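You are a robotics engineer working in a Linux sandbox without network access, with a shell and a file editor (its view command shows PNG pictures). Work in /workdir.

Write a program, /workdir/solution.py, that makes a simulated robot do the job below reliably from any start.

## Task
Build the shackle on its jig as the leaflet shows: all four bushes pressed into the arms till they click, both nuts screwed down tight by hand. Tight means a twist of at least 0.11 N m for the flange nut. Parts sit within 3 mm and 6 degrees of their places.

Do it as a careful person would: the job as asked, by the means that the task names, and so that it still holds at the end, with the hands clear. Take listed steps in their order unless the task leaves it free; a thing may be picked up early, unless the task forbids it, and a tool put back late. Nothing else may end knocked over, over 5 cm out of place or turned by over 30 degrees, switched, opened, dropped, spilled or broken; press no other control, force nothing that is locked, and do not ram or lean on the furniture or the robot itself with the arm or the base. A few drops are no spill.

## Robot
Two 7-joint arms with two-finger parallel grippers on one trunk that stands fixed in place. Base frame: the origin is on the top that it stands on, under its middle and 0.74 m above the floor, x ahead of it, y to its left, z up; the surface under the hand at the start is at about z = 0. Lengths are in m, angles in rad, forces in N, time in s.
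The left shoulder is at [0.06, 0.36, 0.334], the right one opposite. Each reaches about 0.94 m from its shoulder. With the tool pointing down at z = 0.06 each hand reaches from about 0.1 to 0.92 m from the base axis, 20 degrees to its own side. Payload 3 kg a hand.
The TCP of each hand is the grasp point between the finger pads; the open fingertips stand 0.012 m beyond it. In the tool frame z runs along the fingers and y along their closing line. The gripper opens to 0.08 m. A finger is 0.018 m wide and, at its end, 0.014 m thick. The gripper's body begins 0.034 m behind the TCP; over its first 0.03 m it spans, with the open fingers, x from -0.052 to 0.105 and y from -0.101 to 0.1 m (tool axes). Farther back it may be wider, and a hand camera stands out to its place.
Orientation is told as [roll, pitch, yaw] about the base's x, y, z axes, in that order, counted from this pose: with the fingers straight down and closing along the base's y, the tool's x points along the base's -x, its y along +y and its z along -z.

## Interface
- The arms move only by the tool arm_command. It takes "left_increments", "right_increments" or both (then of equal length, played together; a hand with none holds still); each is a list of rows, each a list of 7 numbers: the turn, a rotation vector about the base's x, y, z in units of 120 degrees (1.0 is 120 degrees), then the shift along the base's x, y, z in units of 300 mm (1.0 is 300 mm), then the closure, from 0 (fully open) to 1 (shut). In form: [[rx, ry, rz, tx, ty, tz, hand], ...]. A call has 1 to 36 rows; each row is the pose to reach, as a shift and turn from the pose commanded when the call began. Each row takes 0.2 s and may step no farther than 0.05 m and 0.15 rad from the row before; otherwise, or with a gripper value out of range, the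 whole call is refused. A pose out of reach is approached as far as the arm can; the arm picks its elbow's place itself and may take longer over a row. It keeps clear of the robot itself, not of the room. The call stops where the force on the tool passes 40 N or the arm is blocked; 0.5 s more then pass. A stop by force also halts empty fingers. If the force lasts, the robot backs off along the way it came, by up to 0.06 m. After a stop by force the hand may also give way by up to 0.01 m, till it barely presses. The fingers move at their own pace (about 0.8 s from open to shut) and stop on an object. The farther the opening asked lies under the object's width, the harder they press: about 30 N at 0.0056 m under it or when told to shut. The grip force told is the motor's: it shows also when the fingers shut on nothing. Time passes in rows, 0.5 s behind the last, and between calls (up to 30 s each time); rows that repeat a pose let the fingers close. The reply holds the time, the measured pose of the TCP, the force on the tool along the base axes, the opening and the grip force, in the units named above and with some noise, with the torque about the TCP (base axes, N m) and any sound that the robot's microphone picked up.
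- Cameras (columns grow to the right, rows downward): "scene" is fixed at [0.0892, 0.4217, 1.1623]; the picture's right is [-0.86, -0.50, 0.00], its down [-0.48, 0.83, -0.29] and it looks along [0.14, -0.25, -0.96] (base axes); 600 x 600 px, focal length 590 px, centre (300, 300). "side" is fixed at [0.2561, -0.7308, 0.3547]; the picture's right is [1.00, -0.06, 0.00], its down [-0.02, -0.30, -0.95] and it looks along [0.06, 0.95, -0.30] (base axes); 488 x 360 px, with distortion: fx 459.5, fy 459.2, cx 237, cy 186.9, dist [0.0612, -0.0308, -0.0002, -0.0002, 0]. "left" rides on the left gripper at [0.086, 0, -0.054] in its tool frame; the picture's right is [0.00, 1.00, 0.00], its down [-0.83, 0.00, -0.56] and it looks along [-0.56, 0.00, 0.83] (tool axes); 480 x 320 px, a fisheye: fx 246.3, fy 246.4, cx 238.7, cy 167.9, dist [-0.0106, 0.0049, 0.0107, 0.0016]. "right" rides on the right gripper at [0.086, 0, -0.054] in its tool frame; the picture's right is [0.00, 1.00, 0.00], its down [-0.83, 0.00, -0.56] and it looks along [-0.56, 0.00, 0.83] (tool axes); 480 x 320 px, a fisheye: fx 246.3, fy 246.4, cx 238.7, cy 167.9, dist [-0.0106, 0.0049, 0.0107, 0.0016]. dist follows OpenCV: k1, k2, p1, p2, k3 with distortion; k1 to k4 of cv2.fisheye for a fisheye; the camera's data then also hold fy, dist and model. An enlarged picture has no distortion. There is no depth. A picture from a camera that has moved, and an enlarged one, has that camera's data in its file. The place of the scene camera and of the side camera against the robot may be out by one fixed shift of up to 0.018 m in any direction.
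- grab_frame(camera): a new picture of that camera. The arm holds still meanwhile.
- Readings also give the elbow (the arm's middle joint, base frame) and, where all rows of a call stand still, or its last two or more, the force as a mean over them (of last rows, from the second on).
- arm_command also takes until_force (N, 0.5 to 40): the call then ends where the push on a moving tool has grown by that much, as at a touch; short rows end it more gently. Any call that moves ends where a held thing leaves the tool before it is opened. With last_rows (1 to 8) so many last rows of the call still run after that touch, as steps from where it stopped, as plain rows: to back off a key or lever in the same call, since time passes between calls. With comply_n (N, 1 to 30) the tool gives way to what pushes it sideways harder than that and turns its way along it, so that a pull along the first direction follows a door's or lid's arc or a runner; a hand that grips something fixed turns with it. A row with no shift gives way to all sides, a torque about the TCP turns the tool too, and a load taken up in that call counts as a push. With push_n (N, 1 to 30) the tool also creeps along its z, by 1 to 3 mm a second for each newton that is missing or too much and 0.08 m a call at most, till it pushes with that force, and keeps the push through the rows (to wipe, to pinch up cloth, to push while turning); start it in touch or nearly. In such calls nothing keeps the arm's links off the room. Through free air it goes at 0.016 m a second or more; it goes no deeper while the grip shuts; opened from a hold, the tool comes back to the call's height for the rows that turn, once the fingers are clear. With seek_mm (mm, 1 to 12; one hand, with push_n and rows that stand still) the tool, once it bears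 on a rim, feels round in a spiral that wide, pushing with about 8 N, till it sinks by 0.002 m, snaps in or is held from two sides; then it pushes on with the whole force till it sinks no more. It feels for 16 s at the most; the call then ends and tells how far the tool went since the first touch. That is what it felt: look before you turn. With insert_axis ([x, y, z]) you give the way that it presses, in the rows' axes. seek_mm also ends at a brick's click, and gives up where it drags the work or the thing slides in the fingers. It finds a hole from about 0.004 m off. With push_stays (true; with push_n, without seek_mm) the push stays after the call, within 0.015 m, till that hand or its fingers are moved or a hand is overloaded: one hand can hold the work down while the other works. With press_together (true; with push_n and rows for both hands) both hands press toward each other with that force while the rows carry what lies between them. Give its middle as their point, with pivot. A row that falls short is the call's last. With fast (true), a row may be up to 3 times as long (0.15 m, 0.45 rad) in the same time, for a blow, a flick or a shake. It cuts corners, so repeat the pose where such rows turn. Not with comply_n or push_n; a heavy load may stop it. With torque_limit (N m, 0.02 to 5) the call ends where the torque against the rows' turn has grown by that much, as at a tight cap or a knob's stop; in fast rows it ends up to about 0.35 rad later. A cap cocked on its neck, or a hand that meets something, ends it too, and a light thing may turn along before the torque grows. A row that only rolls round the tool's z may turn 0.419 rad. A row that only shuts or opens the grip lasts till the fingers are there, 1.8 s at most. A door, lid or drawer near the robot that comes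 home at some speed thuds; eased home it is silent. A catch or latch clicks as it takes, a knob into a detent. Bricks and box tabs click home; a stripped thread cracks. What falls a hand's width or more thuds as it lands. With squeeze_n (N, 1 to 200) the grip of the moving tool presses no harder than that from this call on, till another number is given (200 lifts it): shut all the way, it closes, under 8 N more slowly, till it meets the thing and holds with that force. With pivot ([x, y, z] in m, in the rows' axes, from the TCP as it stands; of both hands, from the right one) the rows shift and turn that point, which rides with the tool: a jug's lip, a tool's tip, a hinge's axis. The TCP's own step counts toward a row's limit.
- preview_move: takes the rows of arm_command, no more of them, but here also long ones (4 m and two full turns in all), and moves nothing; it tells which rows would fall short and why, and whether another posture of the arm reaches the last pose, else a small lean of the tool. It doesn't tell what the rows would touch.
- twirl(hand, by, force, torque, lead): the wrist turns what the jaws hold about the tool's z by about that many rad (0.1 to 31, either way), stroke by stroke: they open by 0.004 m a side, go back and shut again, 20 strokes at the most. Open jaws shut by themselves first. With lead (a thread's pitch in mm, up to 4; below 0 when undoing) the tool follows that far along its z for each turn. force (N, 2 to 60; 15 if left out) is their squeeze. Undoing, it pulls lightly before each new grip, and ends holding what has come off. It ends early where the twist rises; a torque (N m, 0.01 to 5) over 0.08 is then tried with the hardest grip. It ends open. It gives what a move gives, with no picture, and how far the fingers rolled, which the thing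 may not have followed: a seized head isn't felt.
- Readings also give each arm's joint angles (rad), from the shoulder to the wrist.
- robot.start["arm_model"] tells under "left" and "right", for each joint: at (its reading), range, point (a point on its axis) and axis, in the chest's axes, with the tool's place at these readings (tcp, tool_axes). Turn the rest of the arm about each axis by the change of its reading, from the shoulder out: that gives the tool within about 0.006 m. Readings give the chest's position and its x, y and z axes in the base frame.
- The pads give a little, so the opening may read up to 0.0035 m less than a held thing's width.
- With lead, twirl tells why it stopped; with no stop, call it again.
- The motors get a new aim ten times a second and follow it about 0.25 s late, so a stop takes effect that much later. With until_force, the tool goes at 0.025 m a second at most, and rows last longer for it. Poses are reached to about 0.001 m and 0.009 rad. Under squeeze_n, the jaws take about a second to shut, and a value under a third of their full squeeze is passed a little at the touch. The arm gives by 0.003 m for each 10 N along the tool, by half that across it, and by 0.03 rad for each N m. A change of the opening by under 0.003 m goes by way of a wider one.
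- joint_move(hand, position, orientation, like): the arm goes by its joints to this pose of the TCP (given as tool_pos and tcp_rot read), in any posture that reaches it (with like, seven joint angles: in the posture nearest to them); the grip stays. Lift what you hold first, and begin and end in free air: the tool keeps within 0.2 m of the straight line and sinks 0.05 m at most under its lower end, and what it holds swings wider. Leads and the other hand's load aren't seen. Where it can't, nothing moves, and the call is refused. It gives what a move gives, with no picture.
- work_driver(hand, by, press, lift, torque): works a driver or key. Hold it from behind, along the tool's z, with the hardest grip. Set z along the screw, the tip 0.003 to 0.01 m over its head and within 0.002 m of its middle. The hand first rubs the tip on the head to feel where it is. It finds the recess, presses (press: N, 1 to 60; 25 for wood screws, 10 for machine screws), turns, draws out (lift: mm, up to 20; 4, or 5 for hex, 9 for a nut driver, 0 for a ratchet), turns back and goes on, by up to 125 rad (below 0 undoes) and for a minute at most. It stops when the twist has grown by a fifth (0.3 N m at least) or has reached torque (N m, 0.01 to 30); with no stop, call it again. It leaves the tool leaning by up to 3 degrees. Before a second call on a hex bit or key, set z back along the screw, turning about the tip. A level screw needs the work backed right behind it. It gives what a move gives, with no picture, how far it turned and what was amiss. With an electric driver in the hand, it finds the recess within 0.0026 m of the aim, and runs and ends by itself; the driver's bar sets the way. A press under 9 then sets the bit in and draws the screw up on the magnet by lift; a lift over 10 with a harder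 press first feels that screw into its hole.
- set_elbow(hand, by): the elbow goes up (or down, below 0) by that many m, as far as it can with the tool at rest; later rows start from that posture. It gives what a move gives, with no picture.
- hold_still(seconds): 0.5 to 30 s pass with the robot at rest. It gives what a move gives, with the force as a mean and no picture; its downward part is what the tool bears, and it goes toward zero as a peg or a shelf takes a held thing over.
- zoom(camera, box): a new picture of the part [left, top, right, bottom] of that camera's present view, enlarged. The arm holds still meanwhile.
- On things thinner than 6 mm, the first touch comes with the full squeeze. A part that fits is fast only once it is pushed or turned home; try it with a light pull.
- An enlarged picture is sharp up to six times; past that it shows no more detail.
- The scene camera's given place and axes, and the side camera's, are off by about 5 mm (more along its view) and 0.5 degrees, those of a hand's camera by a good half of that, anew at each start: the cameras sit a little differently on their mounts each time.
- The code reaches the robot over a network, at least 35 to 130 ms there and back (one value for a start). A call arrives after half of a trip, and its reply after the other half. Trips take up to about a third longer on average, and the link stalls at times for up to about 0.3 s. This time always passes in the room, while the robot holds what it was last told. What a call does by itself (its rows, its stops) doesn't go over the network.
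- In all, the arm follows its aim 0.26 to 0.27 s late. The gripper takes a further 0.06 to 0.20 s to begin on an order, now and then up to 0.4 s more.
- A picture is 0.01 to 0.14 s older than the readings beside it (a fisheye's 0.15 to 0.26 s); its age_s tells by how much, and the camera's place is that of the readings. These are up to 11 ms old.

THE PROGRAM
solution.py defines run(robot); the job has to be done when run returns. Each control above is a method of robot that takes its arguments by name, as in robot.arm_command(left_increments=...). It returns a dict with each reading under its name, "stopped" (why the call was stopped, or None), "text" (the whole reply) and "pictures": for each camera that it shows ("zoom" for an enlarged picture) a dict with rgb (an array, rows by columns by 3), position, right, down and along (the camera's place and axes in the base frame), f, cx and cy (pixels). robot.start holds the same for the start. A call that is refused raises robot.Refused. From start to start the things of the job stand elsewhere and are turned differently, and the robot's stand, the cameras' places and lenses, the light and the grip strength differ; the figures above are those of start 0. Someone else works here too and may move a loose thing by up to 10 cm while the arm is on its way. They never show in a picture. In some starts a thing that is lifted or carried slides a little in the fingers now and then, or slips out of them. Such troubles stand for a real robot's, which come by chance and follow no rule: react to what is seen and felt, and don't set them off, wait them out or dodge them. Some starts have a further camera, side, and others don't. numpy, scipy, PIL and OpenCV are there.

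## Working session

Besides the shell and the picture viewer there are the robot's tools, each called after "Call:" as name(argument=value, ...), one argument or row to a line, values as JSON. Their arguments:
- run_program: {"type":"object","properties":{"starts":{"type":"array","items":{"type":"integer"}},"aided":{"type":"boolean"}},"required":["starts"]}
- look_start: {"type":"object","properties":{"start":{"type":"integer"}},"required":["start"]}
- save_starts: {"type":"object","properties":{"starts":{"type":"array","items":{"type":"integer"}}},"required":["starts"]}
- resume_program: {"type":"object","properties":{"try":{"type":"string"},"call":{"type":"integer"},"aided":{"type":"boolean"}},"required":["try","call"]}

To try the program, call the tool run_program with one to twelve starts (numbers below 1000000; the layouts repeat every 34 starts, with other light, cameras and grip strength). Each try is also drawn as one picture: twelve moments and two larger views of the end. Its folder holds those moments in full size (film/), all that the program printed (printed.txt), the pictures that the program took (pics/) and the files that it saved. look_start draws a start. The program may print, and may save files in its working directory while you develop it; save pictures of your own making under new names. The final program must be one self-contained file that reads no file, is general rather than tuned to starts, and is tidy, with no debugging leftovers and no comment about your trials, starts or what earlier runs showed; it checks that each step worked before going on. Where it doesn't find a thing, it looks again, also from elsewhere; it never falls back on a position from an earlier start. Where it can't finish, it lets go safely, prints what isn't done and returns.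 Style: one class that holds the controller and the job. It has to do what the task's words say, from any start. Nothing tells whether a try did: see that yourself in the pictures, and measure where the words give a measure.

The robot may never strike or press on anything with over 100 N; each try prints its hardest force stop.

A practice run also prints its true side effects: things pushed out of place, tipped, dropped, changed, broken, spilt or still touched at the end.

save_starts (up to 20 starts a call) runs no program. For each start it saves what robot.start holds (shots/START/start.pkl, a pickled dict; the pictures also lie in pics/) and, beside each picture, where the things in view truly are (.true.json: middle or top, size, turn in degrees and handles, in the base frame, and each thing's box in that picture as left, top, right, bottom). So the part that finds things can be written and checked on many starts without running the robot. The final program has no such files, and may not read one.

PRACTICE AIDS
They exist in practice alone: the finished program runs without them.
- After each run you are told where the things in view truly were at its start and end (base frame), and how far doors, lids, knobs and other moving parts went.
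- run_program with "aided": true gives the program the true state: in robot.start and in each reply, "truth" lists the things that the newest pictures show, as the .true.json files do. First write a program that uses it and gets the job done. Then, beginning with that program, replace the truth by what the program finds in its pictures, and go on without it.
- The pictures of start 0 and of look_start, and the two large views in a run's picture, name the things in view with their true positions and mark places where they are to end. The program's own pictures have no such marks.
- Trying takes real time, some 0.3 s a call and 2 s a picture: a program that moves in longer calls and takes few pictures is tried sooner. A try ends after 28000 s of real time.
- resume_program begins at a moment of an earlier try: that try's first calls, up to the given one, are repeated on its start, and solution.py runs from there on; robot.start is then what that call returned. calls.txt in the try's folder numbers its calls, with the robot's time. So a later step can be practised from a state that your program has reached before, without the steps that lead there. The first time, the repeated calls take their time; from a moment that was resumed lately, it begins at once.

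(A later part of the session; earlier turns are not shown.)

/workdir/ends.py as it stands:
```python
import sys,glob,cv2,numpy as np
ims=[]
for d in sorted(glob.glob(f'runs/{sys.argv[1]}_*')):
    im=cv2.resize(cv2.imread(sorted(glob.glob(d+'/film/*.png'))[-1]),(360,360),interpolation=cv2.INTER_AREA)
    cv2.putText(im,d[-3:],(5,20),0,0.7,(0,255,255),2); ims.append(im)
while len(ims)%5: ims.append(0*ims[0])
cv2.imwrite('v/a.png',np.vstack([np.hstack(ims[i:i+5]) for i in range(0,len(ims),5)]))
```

Call:
run_program(
  starts=[700,703,706,709,712,715,718,721,724,727],
)

```text
start 700: the program ran to its end; ended at 1314 s after 655 calls; force stops 0; side effects: none; picture: runs/051_start700/film.png
truly, at the start (base frame, m): shackle arm middle [0.417, 0.185, 0.027], turned -92.0 degrees; shackle arm middle [0.404, -0.357, 0.027], turned -91.0 degrees; shackle bolt middle [0.393, 0.357, 0.01], turned -10.0 degrees; shackle bolt middle [0.167, 0.107, 0.046], turned 164.0 degrees; twin spacer middle [0.344, -0.068, 0.021], turned -138.0 degrees; flanged bush middle [0.237, 0.237, 0.022], turned 49.0 degrees; flanged bush middle [0.252, 0.169, 0.022], turned 98.0 degrees; flanged bush middle [0.186, -0.39, 0.01], turned 165.0 degrees; flanged bush middle [0.273, -0.461, 0.022], turned -41.0 degrees; flange nut middle [0.151, 0.044, 0.007], turned -116.0 degrees; flange nut middle [0.051, -0.217, 0.007], turned 55.0 degrees; leaflet middle [0.595, -0.056, 0.133], turned -94.0 degrees; bolt kit board middle [0.345, 0.188, 0.01], turned -92.0 degrees; spacer kit board middle [0.332, -0.355, 0.01], turned -91.0 degrees
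truly, at the end (base frame, m): shackle arm middle [0.3, -0.1, 0.075], turned -90.0 degrees; shackle arm middle [0.3, -0.1, 0.031], turned 90.0 degrees; shackle bolt middle [0.3, -0.045, 0.058], turned -156.0 degrees; shackle bolt middle [0.3, -0.155, 0.058], turned 84.0 degrees; twin spacer middle [0.3, -0.099, 0.057], turned 90.0 degrees; flanged bush middle [0.3, -0.045, 0.08], turned 47.0 degrees; flanged bush middle [0.3, -0.045, 0.036], turned 64.0 degrees; flanged bush middle [0.3, -0.155, 0.036], turned 166.0 degrees; flanged bush middle [0.3, -0.155, 0.08], turned 18.0 degrees; flange nut middle [0.3, -0.155, 0.097], turned -97.0 degrees; flange nut middle [0.3, -0.045, 0.097], turned 85.0 degrees
Trying again: the bush is not where it was.
The shackle is built.

start 703: the program ran to its end; ended at 1077 s after 469 calls; force stops 0; side effects: none; picture: runs/051_start703/film.png
truly, at the start (base frame, m): shackle arm middle [0.444, 0.168, 0.027], turned -91.0 degrees; shackle arm middle [0.426, -0.38, 0.027], turned -97.0 degrees; shackle bolt middle [0.176, -0.107, 0.01], turned -53.0 degrees; shackle bolt middle [0.296, -0.114, 0.058], turned 59.0 degrees; twin spacer middle [0.227, -0.293, 0.018], turned 149.0 degrees; flanged bush middle [0.343, 0.204, 0.022], turned -92.0 degrees; flanged bush middle [0.154, 0.177, 0.01], turned -27.0 degrees; flanged bush middle [0.32, -0.348, 0.022], turned 63.0 degrees; flanged bush middle [0.351, -0.419, 0.022], turned -63.0 degrees; flange nut middle [0.275, 0.079, 0.019], turned 102.0 degrees; flange nut middle [0.17, -0.149, 0.007], turned 135.0 degrees; spacer kit board middle [0.355, -0.371, 0.01], turned -97.0 degrees; leaflet middle [0.626, -0.208, 0.133], turned -98.0 degrees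; bolt kit board middle [0.372, 0.17, 0.01], turned -91.0 degrees
truly, at the end (base frame, m): shackle arm middle [0.3, -0.1, 0.075], turned -90.0 degrees; shackle arm middle [0.3, -0.1, 0.031], turned 90.0 degrees; shackle bolt middle [0.3, -0.045, 0.058], turned 24.0 degrees; shackle bolt middle [0.3, -0.155, 0.058], turned -96.0 degrees; twin spacer middle [0.3, -0.1, 0.057], turned 90.0 degrees; flanged bush middle [0.3, -0.045, 0.036], turned -155.0 degrees; flanged bush middle [0.3, -0.045, 0.08], turned -26.0 degrees; flanged bush middle [0.3, -0.155, 0.036], turned 93.0 degrees; flanged bush middle [0.3, -0.155, 0.08], turned -4.0 degrees; flange nut middle [0.3, -0.155, 0.097], turned -36.0 degrees; flange nut middle [0.3, -0.045, 0.097], turned 113.0 degrees
The shackle is built.

start 706: the program ran to its end; ended at 1159 s after 642 calls; force stops 0; side effects: none; picture: runs/051_start706/film.png
truly, at the start (base frame, m): shackle arm middle [0.439, 0.282, 0.027], turned -87.0 degrees; shackle arm middle [0.401, -0.301, 0.027], turned -97.0 degrees; shackle bolt middle [0.41, 0.152, 0.046], turned 87.0 degrees; shackle bolt middle [0.329, -0.062, 0.058], turned -10.0 degrees; twin spacer middle [0.253, -0.002, 0.021], turned 165.0 degrees; flanged bush middle [0.169, 0.288, 0.01], turned 148.0 degrees; flanged bush middle [0.158, 0.225, 0.01], turned -114.0 degrees; flanged bush middle [0.166, -0.295, 0.01], turned 96.0 degrees; flanged bush middle [0.299, -0.35, 0.022], turned 22.0 degrees; flange nut middle [0.196, 0.142, 0.007], turned 165.0 degrees; flange nut middle [0.185, -0.093, 0.007], turned -158.0 degrees; leaflet middle [0.628, -0.108, 0.133], turned -89.0 degrees; bolt kit board middle [0.367, 0.279, 0.01],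 turned -87.0 degrees; spacer kit board middle [0.329, -0.292, 0.01], turned -97.0 degrees
truly, at the end (base frame, m): shackle arm middle [0.3, 0.0, 0.075], turned -90.0 degrees; shackle arm middle [0.3, 0.0, 0.031], turned -90.0 degrees; shackle bolt middle [0.3, 0.055, 0.058], turned 84.0 degrees; shackle bolt middle [0.3, -0.055, 0.058], turned 85.0 degrees; twin spacer middle [0.3, 0.0, 0.057], turned -90.0 degrees; flanged bush middle [0.3, 0.055, 0.08], turned 148.0 degrees; flanged bush middle [0.299, -0.055, 0.08], turned 5.0 degrees; flanged bush middle [0.3, 0.055, 0.036], turned 123.0 degrees; flanged bush middle [0.3, -0.055, 0.036], turned 83.0 degrees; flange nut middle [0.3, 0.055, 0.097], turned 145.0 degrees; flange nut middle [0.3, -0.055, 0.097], turned -96.0 degrees
Trying again: the spacer is not where it was.
The shackle is built.

start 709: the program ran to its end; ended at 1189 s after 608 calls; force stops 0; side effects: none; picture: runs/051_start709/film.png
truly, at the start (base frame, m): shackle arm middle [0.377, 0.35, 0.027], turned -114.0 degrees; shackle arm middle [0.444, -0.146, 0.027], turned -87.0 degrees; shackle bolt middle [0.392, 0.226, 0.046], turned 97.0 degrees; shackle bolt middle [0.37, 0.466, 0.058], turned 132.0 degrees; twin spacer middle [0.204, 0.098, 0.011], turned 98.0 degrees; flanged bush middle [0.308, 0.498, 0.022], turned 15.0 degrees; flanged bush middle [0.307, 0.412, 0.022], turned -79.0 degrees; flanged bush middle [0.169, -0.211, 0.01], turned 148.0 degrees; flanged bush middle [0.28, -0.235, 0.022], turned -88.0 degrees; flange nut middle [0.248, 0.341, 0.019], turned 30.0 degrees; flange nut middle [0.247, -0.096, 0.014], turned 59.0 degrees; leaflet middle [0.633, 0.156, 0.133], turned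 -84.0 degrees; spacer kit board middle [0.372, -0.15, 0.01], turned -87.0 degrees; bolt kit board middle [0.311, 0.379, 0.01], turned -114.0 degrees
truly, at the end (base frame, m): shackle arm middle [0.3, 0.099, 0.031], turned 90.0 degrees; shackle arm middle [0.3, 0.099, 0.075], turned -90.0 degrees; shackle bolt middle [0.3, 0.045, 0.058], turned 84.0 degrees; shackle bolt middle [0.3, 0.155, 0.058], turned 84.0 degrees; twin spacer middle [0.3, 0.1, 0.057], turned 90.0 degrees; flanged bush middle [0.3, 0.044, 0.08], turned -59.0 degrees; flanged bush middle [0.3, 0.154, 0.08], turned -131.0 degrees; flanged bush middle [0.3, 0.154, 0.036], turned 26.0 degrees; flanged bush middle [0.3, 0.044, 0.036], turned -161.0 degrees; flange nut middle [0.3, 0.045, 0.097], turned -94.0 degrees; flange nut middle [0.3, 0.155, 0.097], turned -35.0 degrees
Trying again: the bush has slipped out of the fingers.
The shackle is built.

start 712: the program ran to its end; ended at 1227 s after 616 calls; force stops 0; side effects: none; picture: runs/051_start712/film.png
truly, at the start (base frame, m): shackle arm middle [0.438, 0.206, 0.027], turned -90.0 degrees; shackle arm middle [0.397, -0.36, 0.027], turned -90.0 degrees; shackle bolt middle [0.455, -0.093, 0.046], turned -175.0 degrees; shackle bolt middle [0.188, 0.183, 0.01], turned 83.0 degrees; twin spacer middle [0.416, -0.186, 0.011], turned 143.0 degrees; flanged bush middle [0.201, 0.304, 0.01], turned -4.0 degrees; flanged bush middle [0.182, 0.218, 0.01], turned -30.0 degrees; flanged bush middle [0.184, -0.402, 0.01], turned 22.0 degrees; flanged bush middle [0.329, -0.495, 0.01], turned -153.0 degrees; flange nut middle [0.336, 0.103, 0.019], turned 5.0 degrees; flange nut middle [0.277, -0.253, 0.019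], turned 67.0 degrees; spacer kit board middle [0.325, -0.36, 0.01], turned -90.0 degrees; leaflet middle [0.631, -0.184, 0.133], turned -85.0 degrees; bolt kit board middle [0.366, 0.205, 0.01], turned -90.0 degrees
truly, at the end (base frame, m): shackle arm middle [0.3, -0.1, 0.075], turned -90.0 degrees; shackle arm middle [0.3, -0.1, 0.031], turned 90.0 degrees; shackle bolt middle [0.3, -0.155, 0.058], turned -35.0 degrees; shackle bolt middle [0.3, -0.045, 0.058], turned 84.0 degrees; twin spacer middle [0.3, -0.1, 0.057], turned -90.0 degrees; flanged bush middle [0.3, -0.155, 0.08], turned 88.0 degrees; flanged bush middle [0.299, -0.045, 0.036], turned 120.0 degrees; flanged bush middle [0.299, -0.045, 0.08], turned 114.0 degrees; flanged bush middle [0.3, -0.155, 0.036], turned -22.0 degrees; flange nut middle [0.3, -0.155, 0.097], turned -95.0 degrees; flange nut middle [0.3, -0.045, 0.097], turned -155.0 degrees
Trying again: the fingers did not get the bush.
The shackle is built.

start 715: the program ran to its end; ended at 1190 s after 519 calls; force stops 0; side effects: none; picture: runs/051_start715/film.png
truly, at the start (base frame, m): shackle arm middle [0.359, 0.311, 0.027], turned -87.0 degrees; shackle arm middle [0.361, -0.224, 0.027], turned -69.0 degrees; shackle bolt middle [0.372, 0.15, 0.046], turned -71.0 degrees; shackle bolt middle [0.381, 0.026, 0.046], turned 106.0 degrees; twin spacer middle [0.225, -0.013, 0.022], turned 135.0 degrees; flanged bush middle [0.138, 0.452, 0.01], turned 97.0 degrees; flanged bush middle [0.264, 0.319, 0.022], turned -128.0 degrees; flanged bush middle [0.252, -0.208, 0.022], turned -153.0 degrees; flanged bush middle [0.263, -0.366, 0.022], turned 67.0 degrees; flange nut middle [0.156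, 0.254, 0.007], turned 125.0 degrees; flange nut middle [0.355, -0.072, 0.007], turned -178.0 degrees; leaflet middle [0.553, 0.148, 0.133], turned -93.0 degrees; bolt kit board middle [0.287, 0.306, 0.01], turned -87.0 degrees; spacer kit board middle [0.294, -0.25, 0.01], turned -69.0 degrees
truly, at the end (base frame, m): shackle arm middle [0.25, 0.05, 0.075], turned -90.0 degrees; shackle arm middle [0.25, 0.05, 0.031], turned -90.0 degrees; shackle bolt middle [0.25, -0.005, 0.058], turned -36.0 degrees; shackle bolt middle [0.25, 0.105, 0.058], turned -156.0 degrees; twin spacer middle [0.25, 0.05, 0.057], turned 90.0 degrees; flanged bush middle [0.25, -0.005, 0.08], turned -25.0 degrees; flanged bush middle [0.25, 0.105, 0.036], turned 116.0 degrees; flanged bush middle [0.25, -0.005, 0.036], turned 150.0 degrees; flanged bush middle [0.25, 0.105, 0.08], turned 161.0 degrees; flange nut middle [0.25, 0.105, 0.097], turned -156.0 degrees; flange nut middle [0.25, -0.005, 0.097], turned 27.0 degrees
The shackle is built.

start 718: the program ran to its end; ended at 1426 s after 909 calls; force stops 0; side effects: none; picture: runs/051_start718/film.png
truly, at the start (base frame, m): shackle arm middle [0.423, 0.361, 0.027], turned -77.0 degrees; shackle arm middle [0.371, -0.203, 0.027], turned -91.0 degrees; shackle bolt middle [0.316, 0.08, 0.058], turned 115.0 degrees; shackle bolt middle [0.224, -0.038, 0.046], turned 28.0 degrees; twin spacer middle [0.335, -0.079, 0.019], turned -14.0 degrees; flanged bush middle [0.284, 0.388, 0.022], turned -153.0 degrees; flanged bush middle [0.24, 0.333, 0.022], turned -83.0 degrees; flanged bush middle [0.169, -0.238, 0.01], turned -75.0 degrees; flanged bush middle [0.342, -0.353, 0.01], turned -95.0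 degrees; flange nut middle [0.18, 0.235, 0.007], turned 48.0 degrees; flange nut middle [0.206, -0.172, 0.019], turned -20.0 degrees; leaflet middle [0.58, -0.053, 0.133], turned -87.0 degrees; bolt kit board middle [0.353, 0.345, 0.01], turned -77.0 degrees; spacer kit board middle [0.299, -0.201, 0.01], turned -91.0 degrees
truly, at the end (base frame, m): shackle arm middle [0.3, 0.05, 0.031], turned -90.0 degrees; shackle arm middle [0.3, 0.05, 0.075], turned -91.0 degrees; shackle bolt middle [0.3, -0.005, 0.058], turned -96.0 degrees; shackle bolt middle [0.3, 0.105, 0.058], turned 90.0 degrees; twin spacer middle [0.3, 0.05, 0.057], turned -91.0 degrees; flanged bush middle [0.3, -0.005, 0.08], turned 118.0 degrees; flanged bush middle [0.301, 0.105, 0.036], turned -115.0 degrees; flanged bush middle [0.301, 0.105, 0.08], turned -132.0 degrees; flanged bush middle [0.3, -0.005, 0.036], turned -82.0 degrees; flange nut middle [0.003, 0.138, 0.012], turned -90.0 degrees; flange nut middle [0.3, -0.005, 0.097], turned 24.0 degrees
Trying again: the nut has slipped out of the fingers.
Trying again: no loose nut is to be seen.
Trying again: no loose nut is to be seen.
Trying again: no loose nut is to be seen.
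Trying again: no loose nut is to be seen.
Trying again: no loose nut is to be seen.
Trying again: no loose nut is to be seen.
Trying again: no loose nut is to be seen.
Trying again: no loose nut is to be seen.
Given up, as no loose nut is to be seen. Not built in: nut

start 721: the program ran to its end; ended at 1313 s after 663 calls; force stops 0; side effects: none; picture: runs/051_start721/film.png
truly, at the start (base frame, m): shackle arm middle [0.435, 0.369, 0.027], turned -91.0 degrees; shackle arm middle [0.397, -0.16, 0.027], turned -90.0 degrees; shackle bolt middle [0.257, 0.22, 0.046], turned -97.0 degrees; shackle bolt middle [0.36, 0.544, 0.01], turned 3.0 degrees; twin spacer middle [0.461, -0.074, 0.011], turned 102.0 degrees; flanged bush middle [0.25, 0.523, 0.01], turned 156.0 degrees; flanged bush middle [0.291, 0.382, 0.022], turned -91.0 degrees; flanged bush middle [0.178, -0.17, 0.01], turned 114.0 degrees; flanged bush middle [0.22, -0.224, 0.022], turned -132.0 degrees; flange nut middle [0.239, 0.358, 0.013], turned 151.0 degrees; flange nut middle [0.286, 0.011, 0.019], turned -79.0 degrees; leaflet middle [0.634, 0.08, 0.133], turned -91.0 degrees; bolt kit board middle [0.363, 0.37, 0.01], turned -91.0 degrees
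truly, at the end (base frame, m): shackle arm middle [0.3, 0.1, 0.075], turned 90.0 degrees; shackle arm middle [0.3, 0.1, 0.031], turned -90.0 degrees; shackle bolt middle [0.3, 0.045, 0.058], turned -96.0 degrees; shackle bolt middle [0.3, 0.155, 0.058], turned 84.0 degrees; twin spacer middle [0.3, 0.1, 0.057], turned 90.0 degrees; flanged bush middle [0.3, 0.045, 0.036], turned 38.0 degrees; flanged bush middle [0.3, 0.045, 0.08], turned 179.0 degrees; flanged bush middle [0.301, 0.155, 0.036], turned 68.0 degrees; flanged bush middle [0.3, 0.155, 0.08], turned -159.0 degrees; flange nut middle [0.3, 0.155, 0.097], turned -97.0 degrees; flange nut middle [0.3, 0.045, 0.097], turned -94.0 degrees
Trying again: the bush has not clicked home.
The shackle is built.

start 724: the program ran to its end; ended at 1322 s after 671 calls; force stops 0; side effects: none; picture: runs/051_start724/film.png
truly, at the start (base frame, m): shackle arm middle [0.4, 0.282, 0.027], turned -89.0 degrees; shackle arm middle [0.394, -0.219, 0.027], turned -88.0 degrees; shackle bolt middle [0.406, 0.149, 0.046], turned -115.0 degrees; shackle bolt middle [0.368, 0.075, 0.046], turned -64.0 degrees; twin spacer middle [0.238, -0.085, 0.018], turned 118.0 degrees; flanged bush middle [0.217, 0.342, 0.022], turned 84.0 degrees; flanged bush middle [0.187, 0.236, 0.01], turned 20.0 degrees; flanged bush middle [0.283, -0.256, 0.022], turned 89.0 degrees; flanged bush middle [0.288, -0.408, 0.01], turned 59.0 degrees; flange nut middle [0.162, 0.121, 0.007], turned -61.0 degrees; flange nut middle [0.281, -0.188, 0.019], turned -124.0 degrees; leaflet middle [0.614, 0.051, 0.133], turned -97.0 degrees; bolt kit board middle [0.328, 0.281, 0.01], turned -89.0 degrees; spacer kit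 board middle [0.322, -0.221, 0.01], turned -88.0 degrees
truly, at the end (base frame, m): shackle arm middle [0.3, 0.0, 0.075], turned -90.0 degrees; shackle arm middle [0.3, 0.0, 0.031], turned -90.0 degrees; shackle bolt middle [0.3, 0.055, 0.058], turned 24.0 degrees; shackle bolt middle [0.3, -0.055, 0.058], turned -156.0 degrees; twin spacer middle [0.3, 0.001, 0.057], turned -90.0 degrees; flanged bush middle [0.3, 0.055, 0.08], turned 20.0 degrees; flanged bush middle [0.3, 0.055, 0.036], turned 91.0 degrees; flanged bush middle [0.3, -0.055, 0.08], turned 150.0 degrees; flanged bush middle [0.3, -0.055, 0.036], turned 120.0 degrees; flange nut middle [0.3, 0.055, 0.097], turned -96.0 degrees; flange nut middle [0.3, -0.055, 0.097], turned 26.0 degrees
Trying again: the spacer has slipped out of the fingers.
Trying again: the arm has slipped out of the fingers.
Trying again: the nut is not where it was.
The shackle is built.

start 727: the program ran to its end; ended at 1116 s after 511 calls; force stops 0; side effects: none; picture: runs/051_start727/film.png
truly, at the start (base frame, m): shackle arm middle [0.41, 0.461, 0.027], turned -95.0 degrees; shackle arm middle [0.296, -0.044, 0.027], turned -71.0 degrees; shackle bolt middle [0.459, 0.276, 0.046], turned -128.0 degrees; shackle bolt middle [0.265, 0.178, 0.058], turned 8.0 degrees; twin spacer middle [0.37, 0.213, 0.011], turned -87.0 degrees; flanged bush middle [0.252, 0.603, 0.01], turned -67.0 degrees; flanged bush middle [0.237, 0.423, 0.022], turned -86.0 degrees; flanged bush middle [0.15, -0.013, 0.022], turned -24.0 degrees; flanged bush middle [0.121, -0.155, 0.01], turned 112.0 degrees; flange nut middle [0.329, 0.358, 0.019], turned 64.0 degrees; flange nut middle [0.228, 0.043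, 0.019], turned 173.0 degrees; leaflet middle [0.626, 0.154, 0.133], turned -90.0 degrees; bolt kit board middle [0.338, 0.468, 0.01], turned -95.0 degrees
truly, at the end (base frame, m): shackle arm middle [0.3, 0.2, 0.031], turned 90.0 degrees; shackle arm middle [0.3, 0.2, 0.075], turned -90.0 degrees; shackle bolt middle [0.3, 0.255, 0.058], turned 84.0 degrees; shackle bolt middle [0.3, 0.145, 0.058], turned 84.0 degrees; twin spacer middle [0.3, 0.2, 0.057], turned -90.0 degrees; flanged bush middle [0.3, 0.145, 0.036], turned -162.0 degrees; flanged bush middle [0.3, 0.255, 0.036], turned -93.0 degrees; flanged bush middle [0.3, 0.255, 0.08], turned -17.0 degrees; flanged bush middle [0.3, 0.145, 0.08], turned -129.0 degrees; flange nut middle [0.3, 0.145, 0.097], turned 85.0 degrees; flange nut middle [0.3, 0.255, 0.097], turned -156.0 degrees
The shackle is built.
```

```bash
cd /workdir; cp solution.py final_051.py; cmp solution.py runs/051_start700/solution.py && echo same; grep -nE "open\(|pickle|truth|imwrite|imread|^class |^import|^from" solution.py; timeout 60 python ends.py 051
```

```text
same
5:from contextlib import suppress
6:from functools import cache
7:from heapq import merge, nlargest
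8:from itertools import cycle, islice, product, tee
9:from operator import attrgetter
10:from types import SimpleNamespace as Record
12:import cv2
13:import numpy as np
14:from numpy import pi, radians
15:from numpy.linalg import inv, norm
16:from scipy.optimize import least_squares
17:from scipy.spatial import cKDTree
18:from scipy.spatial.transform import Rotation
894:class ShackleBuilder:
```

View /workdir/v/a.png

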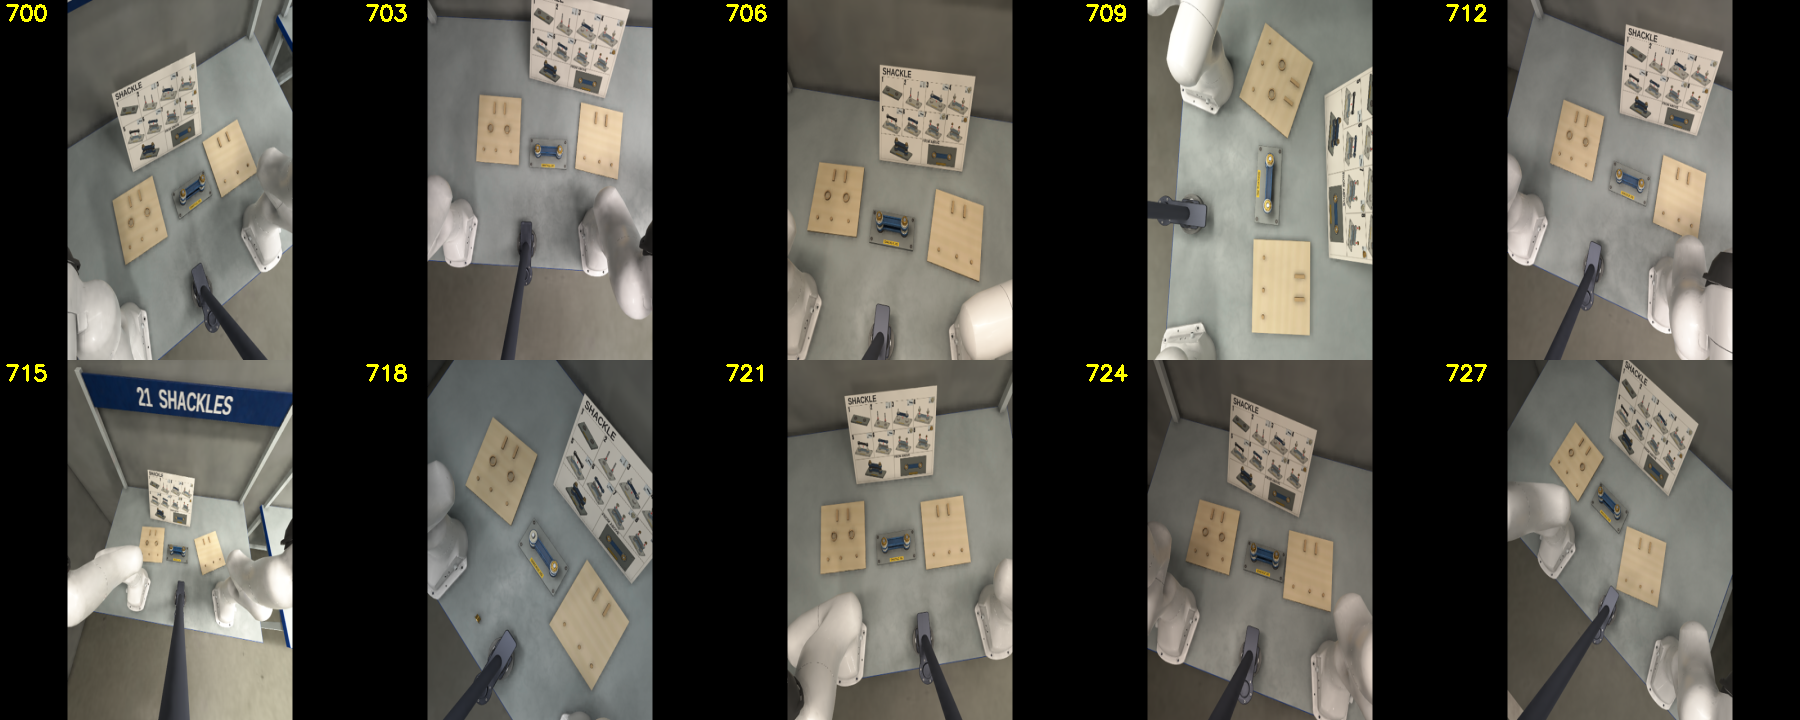

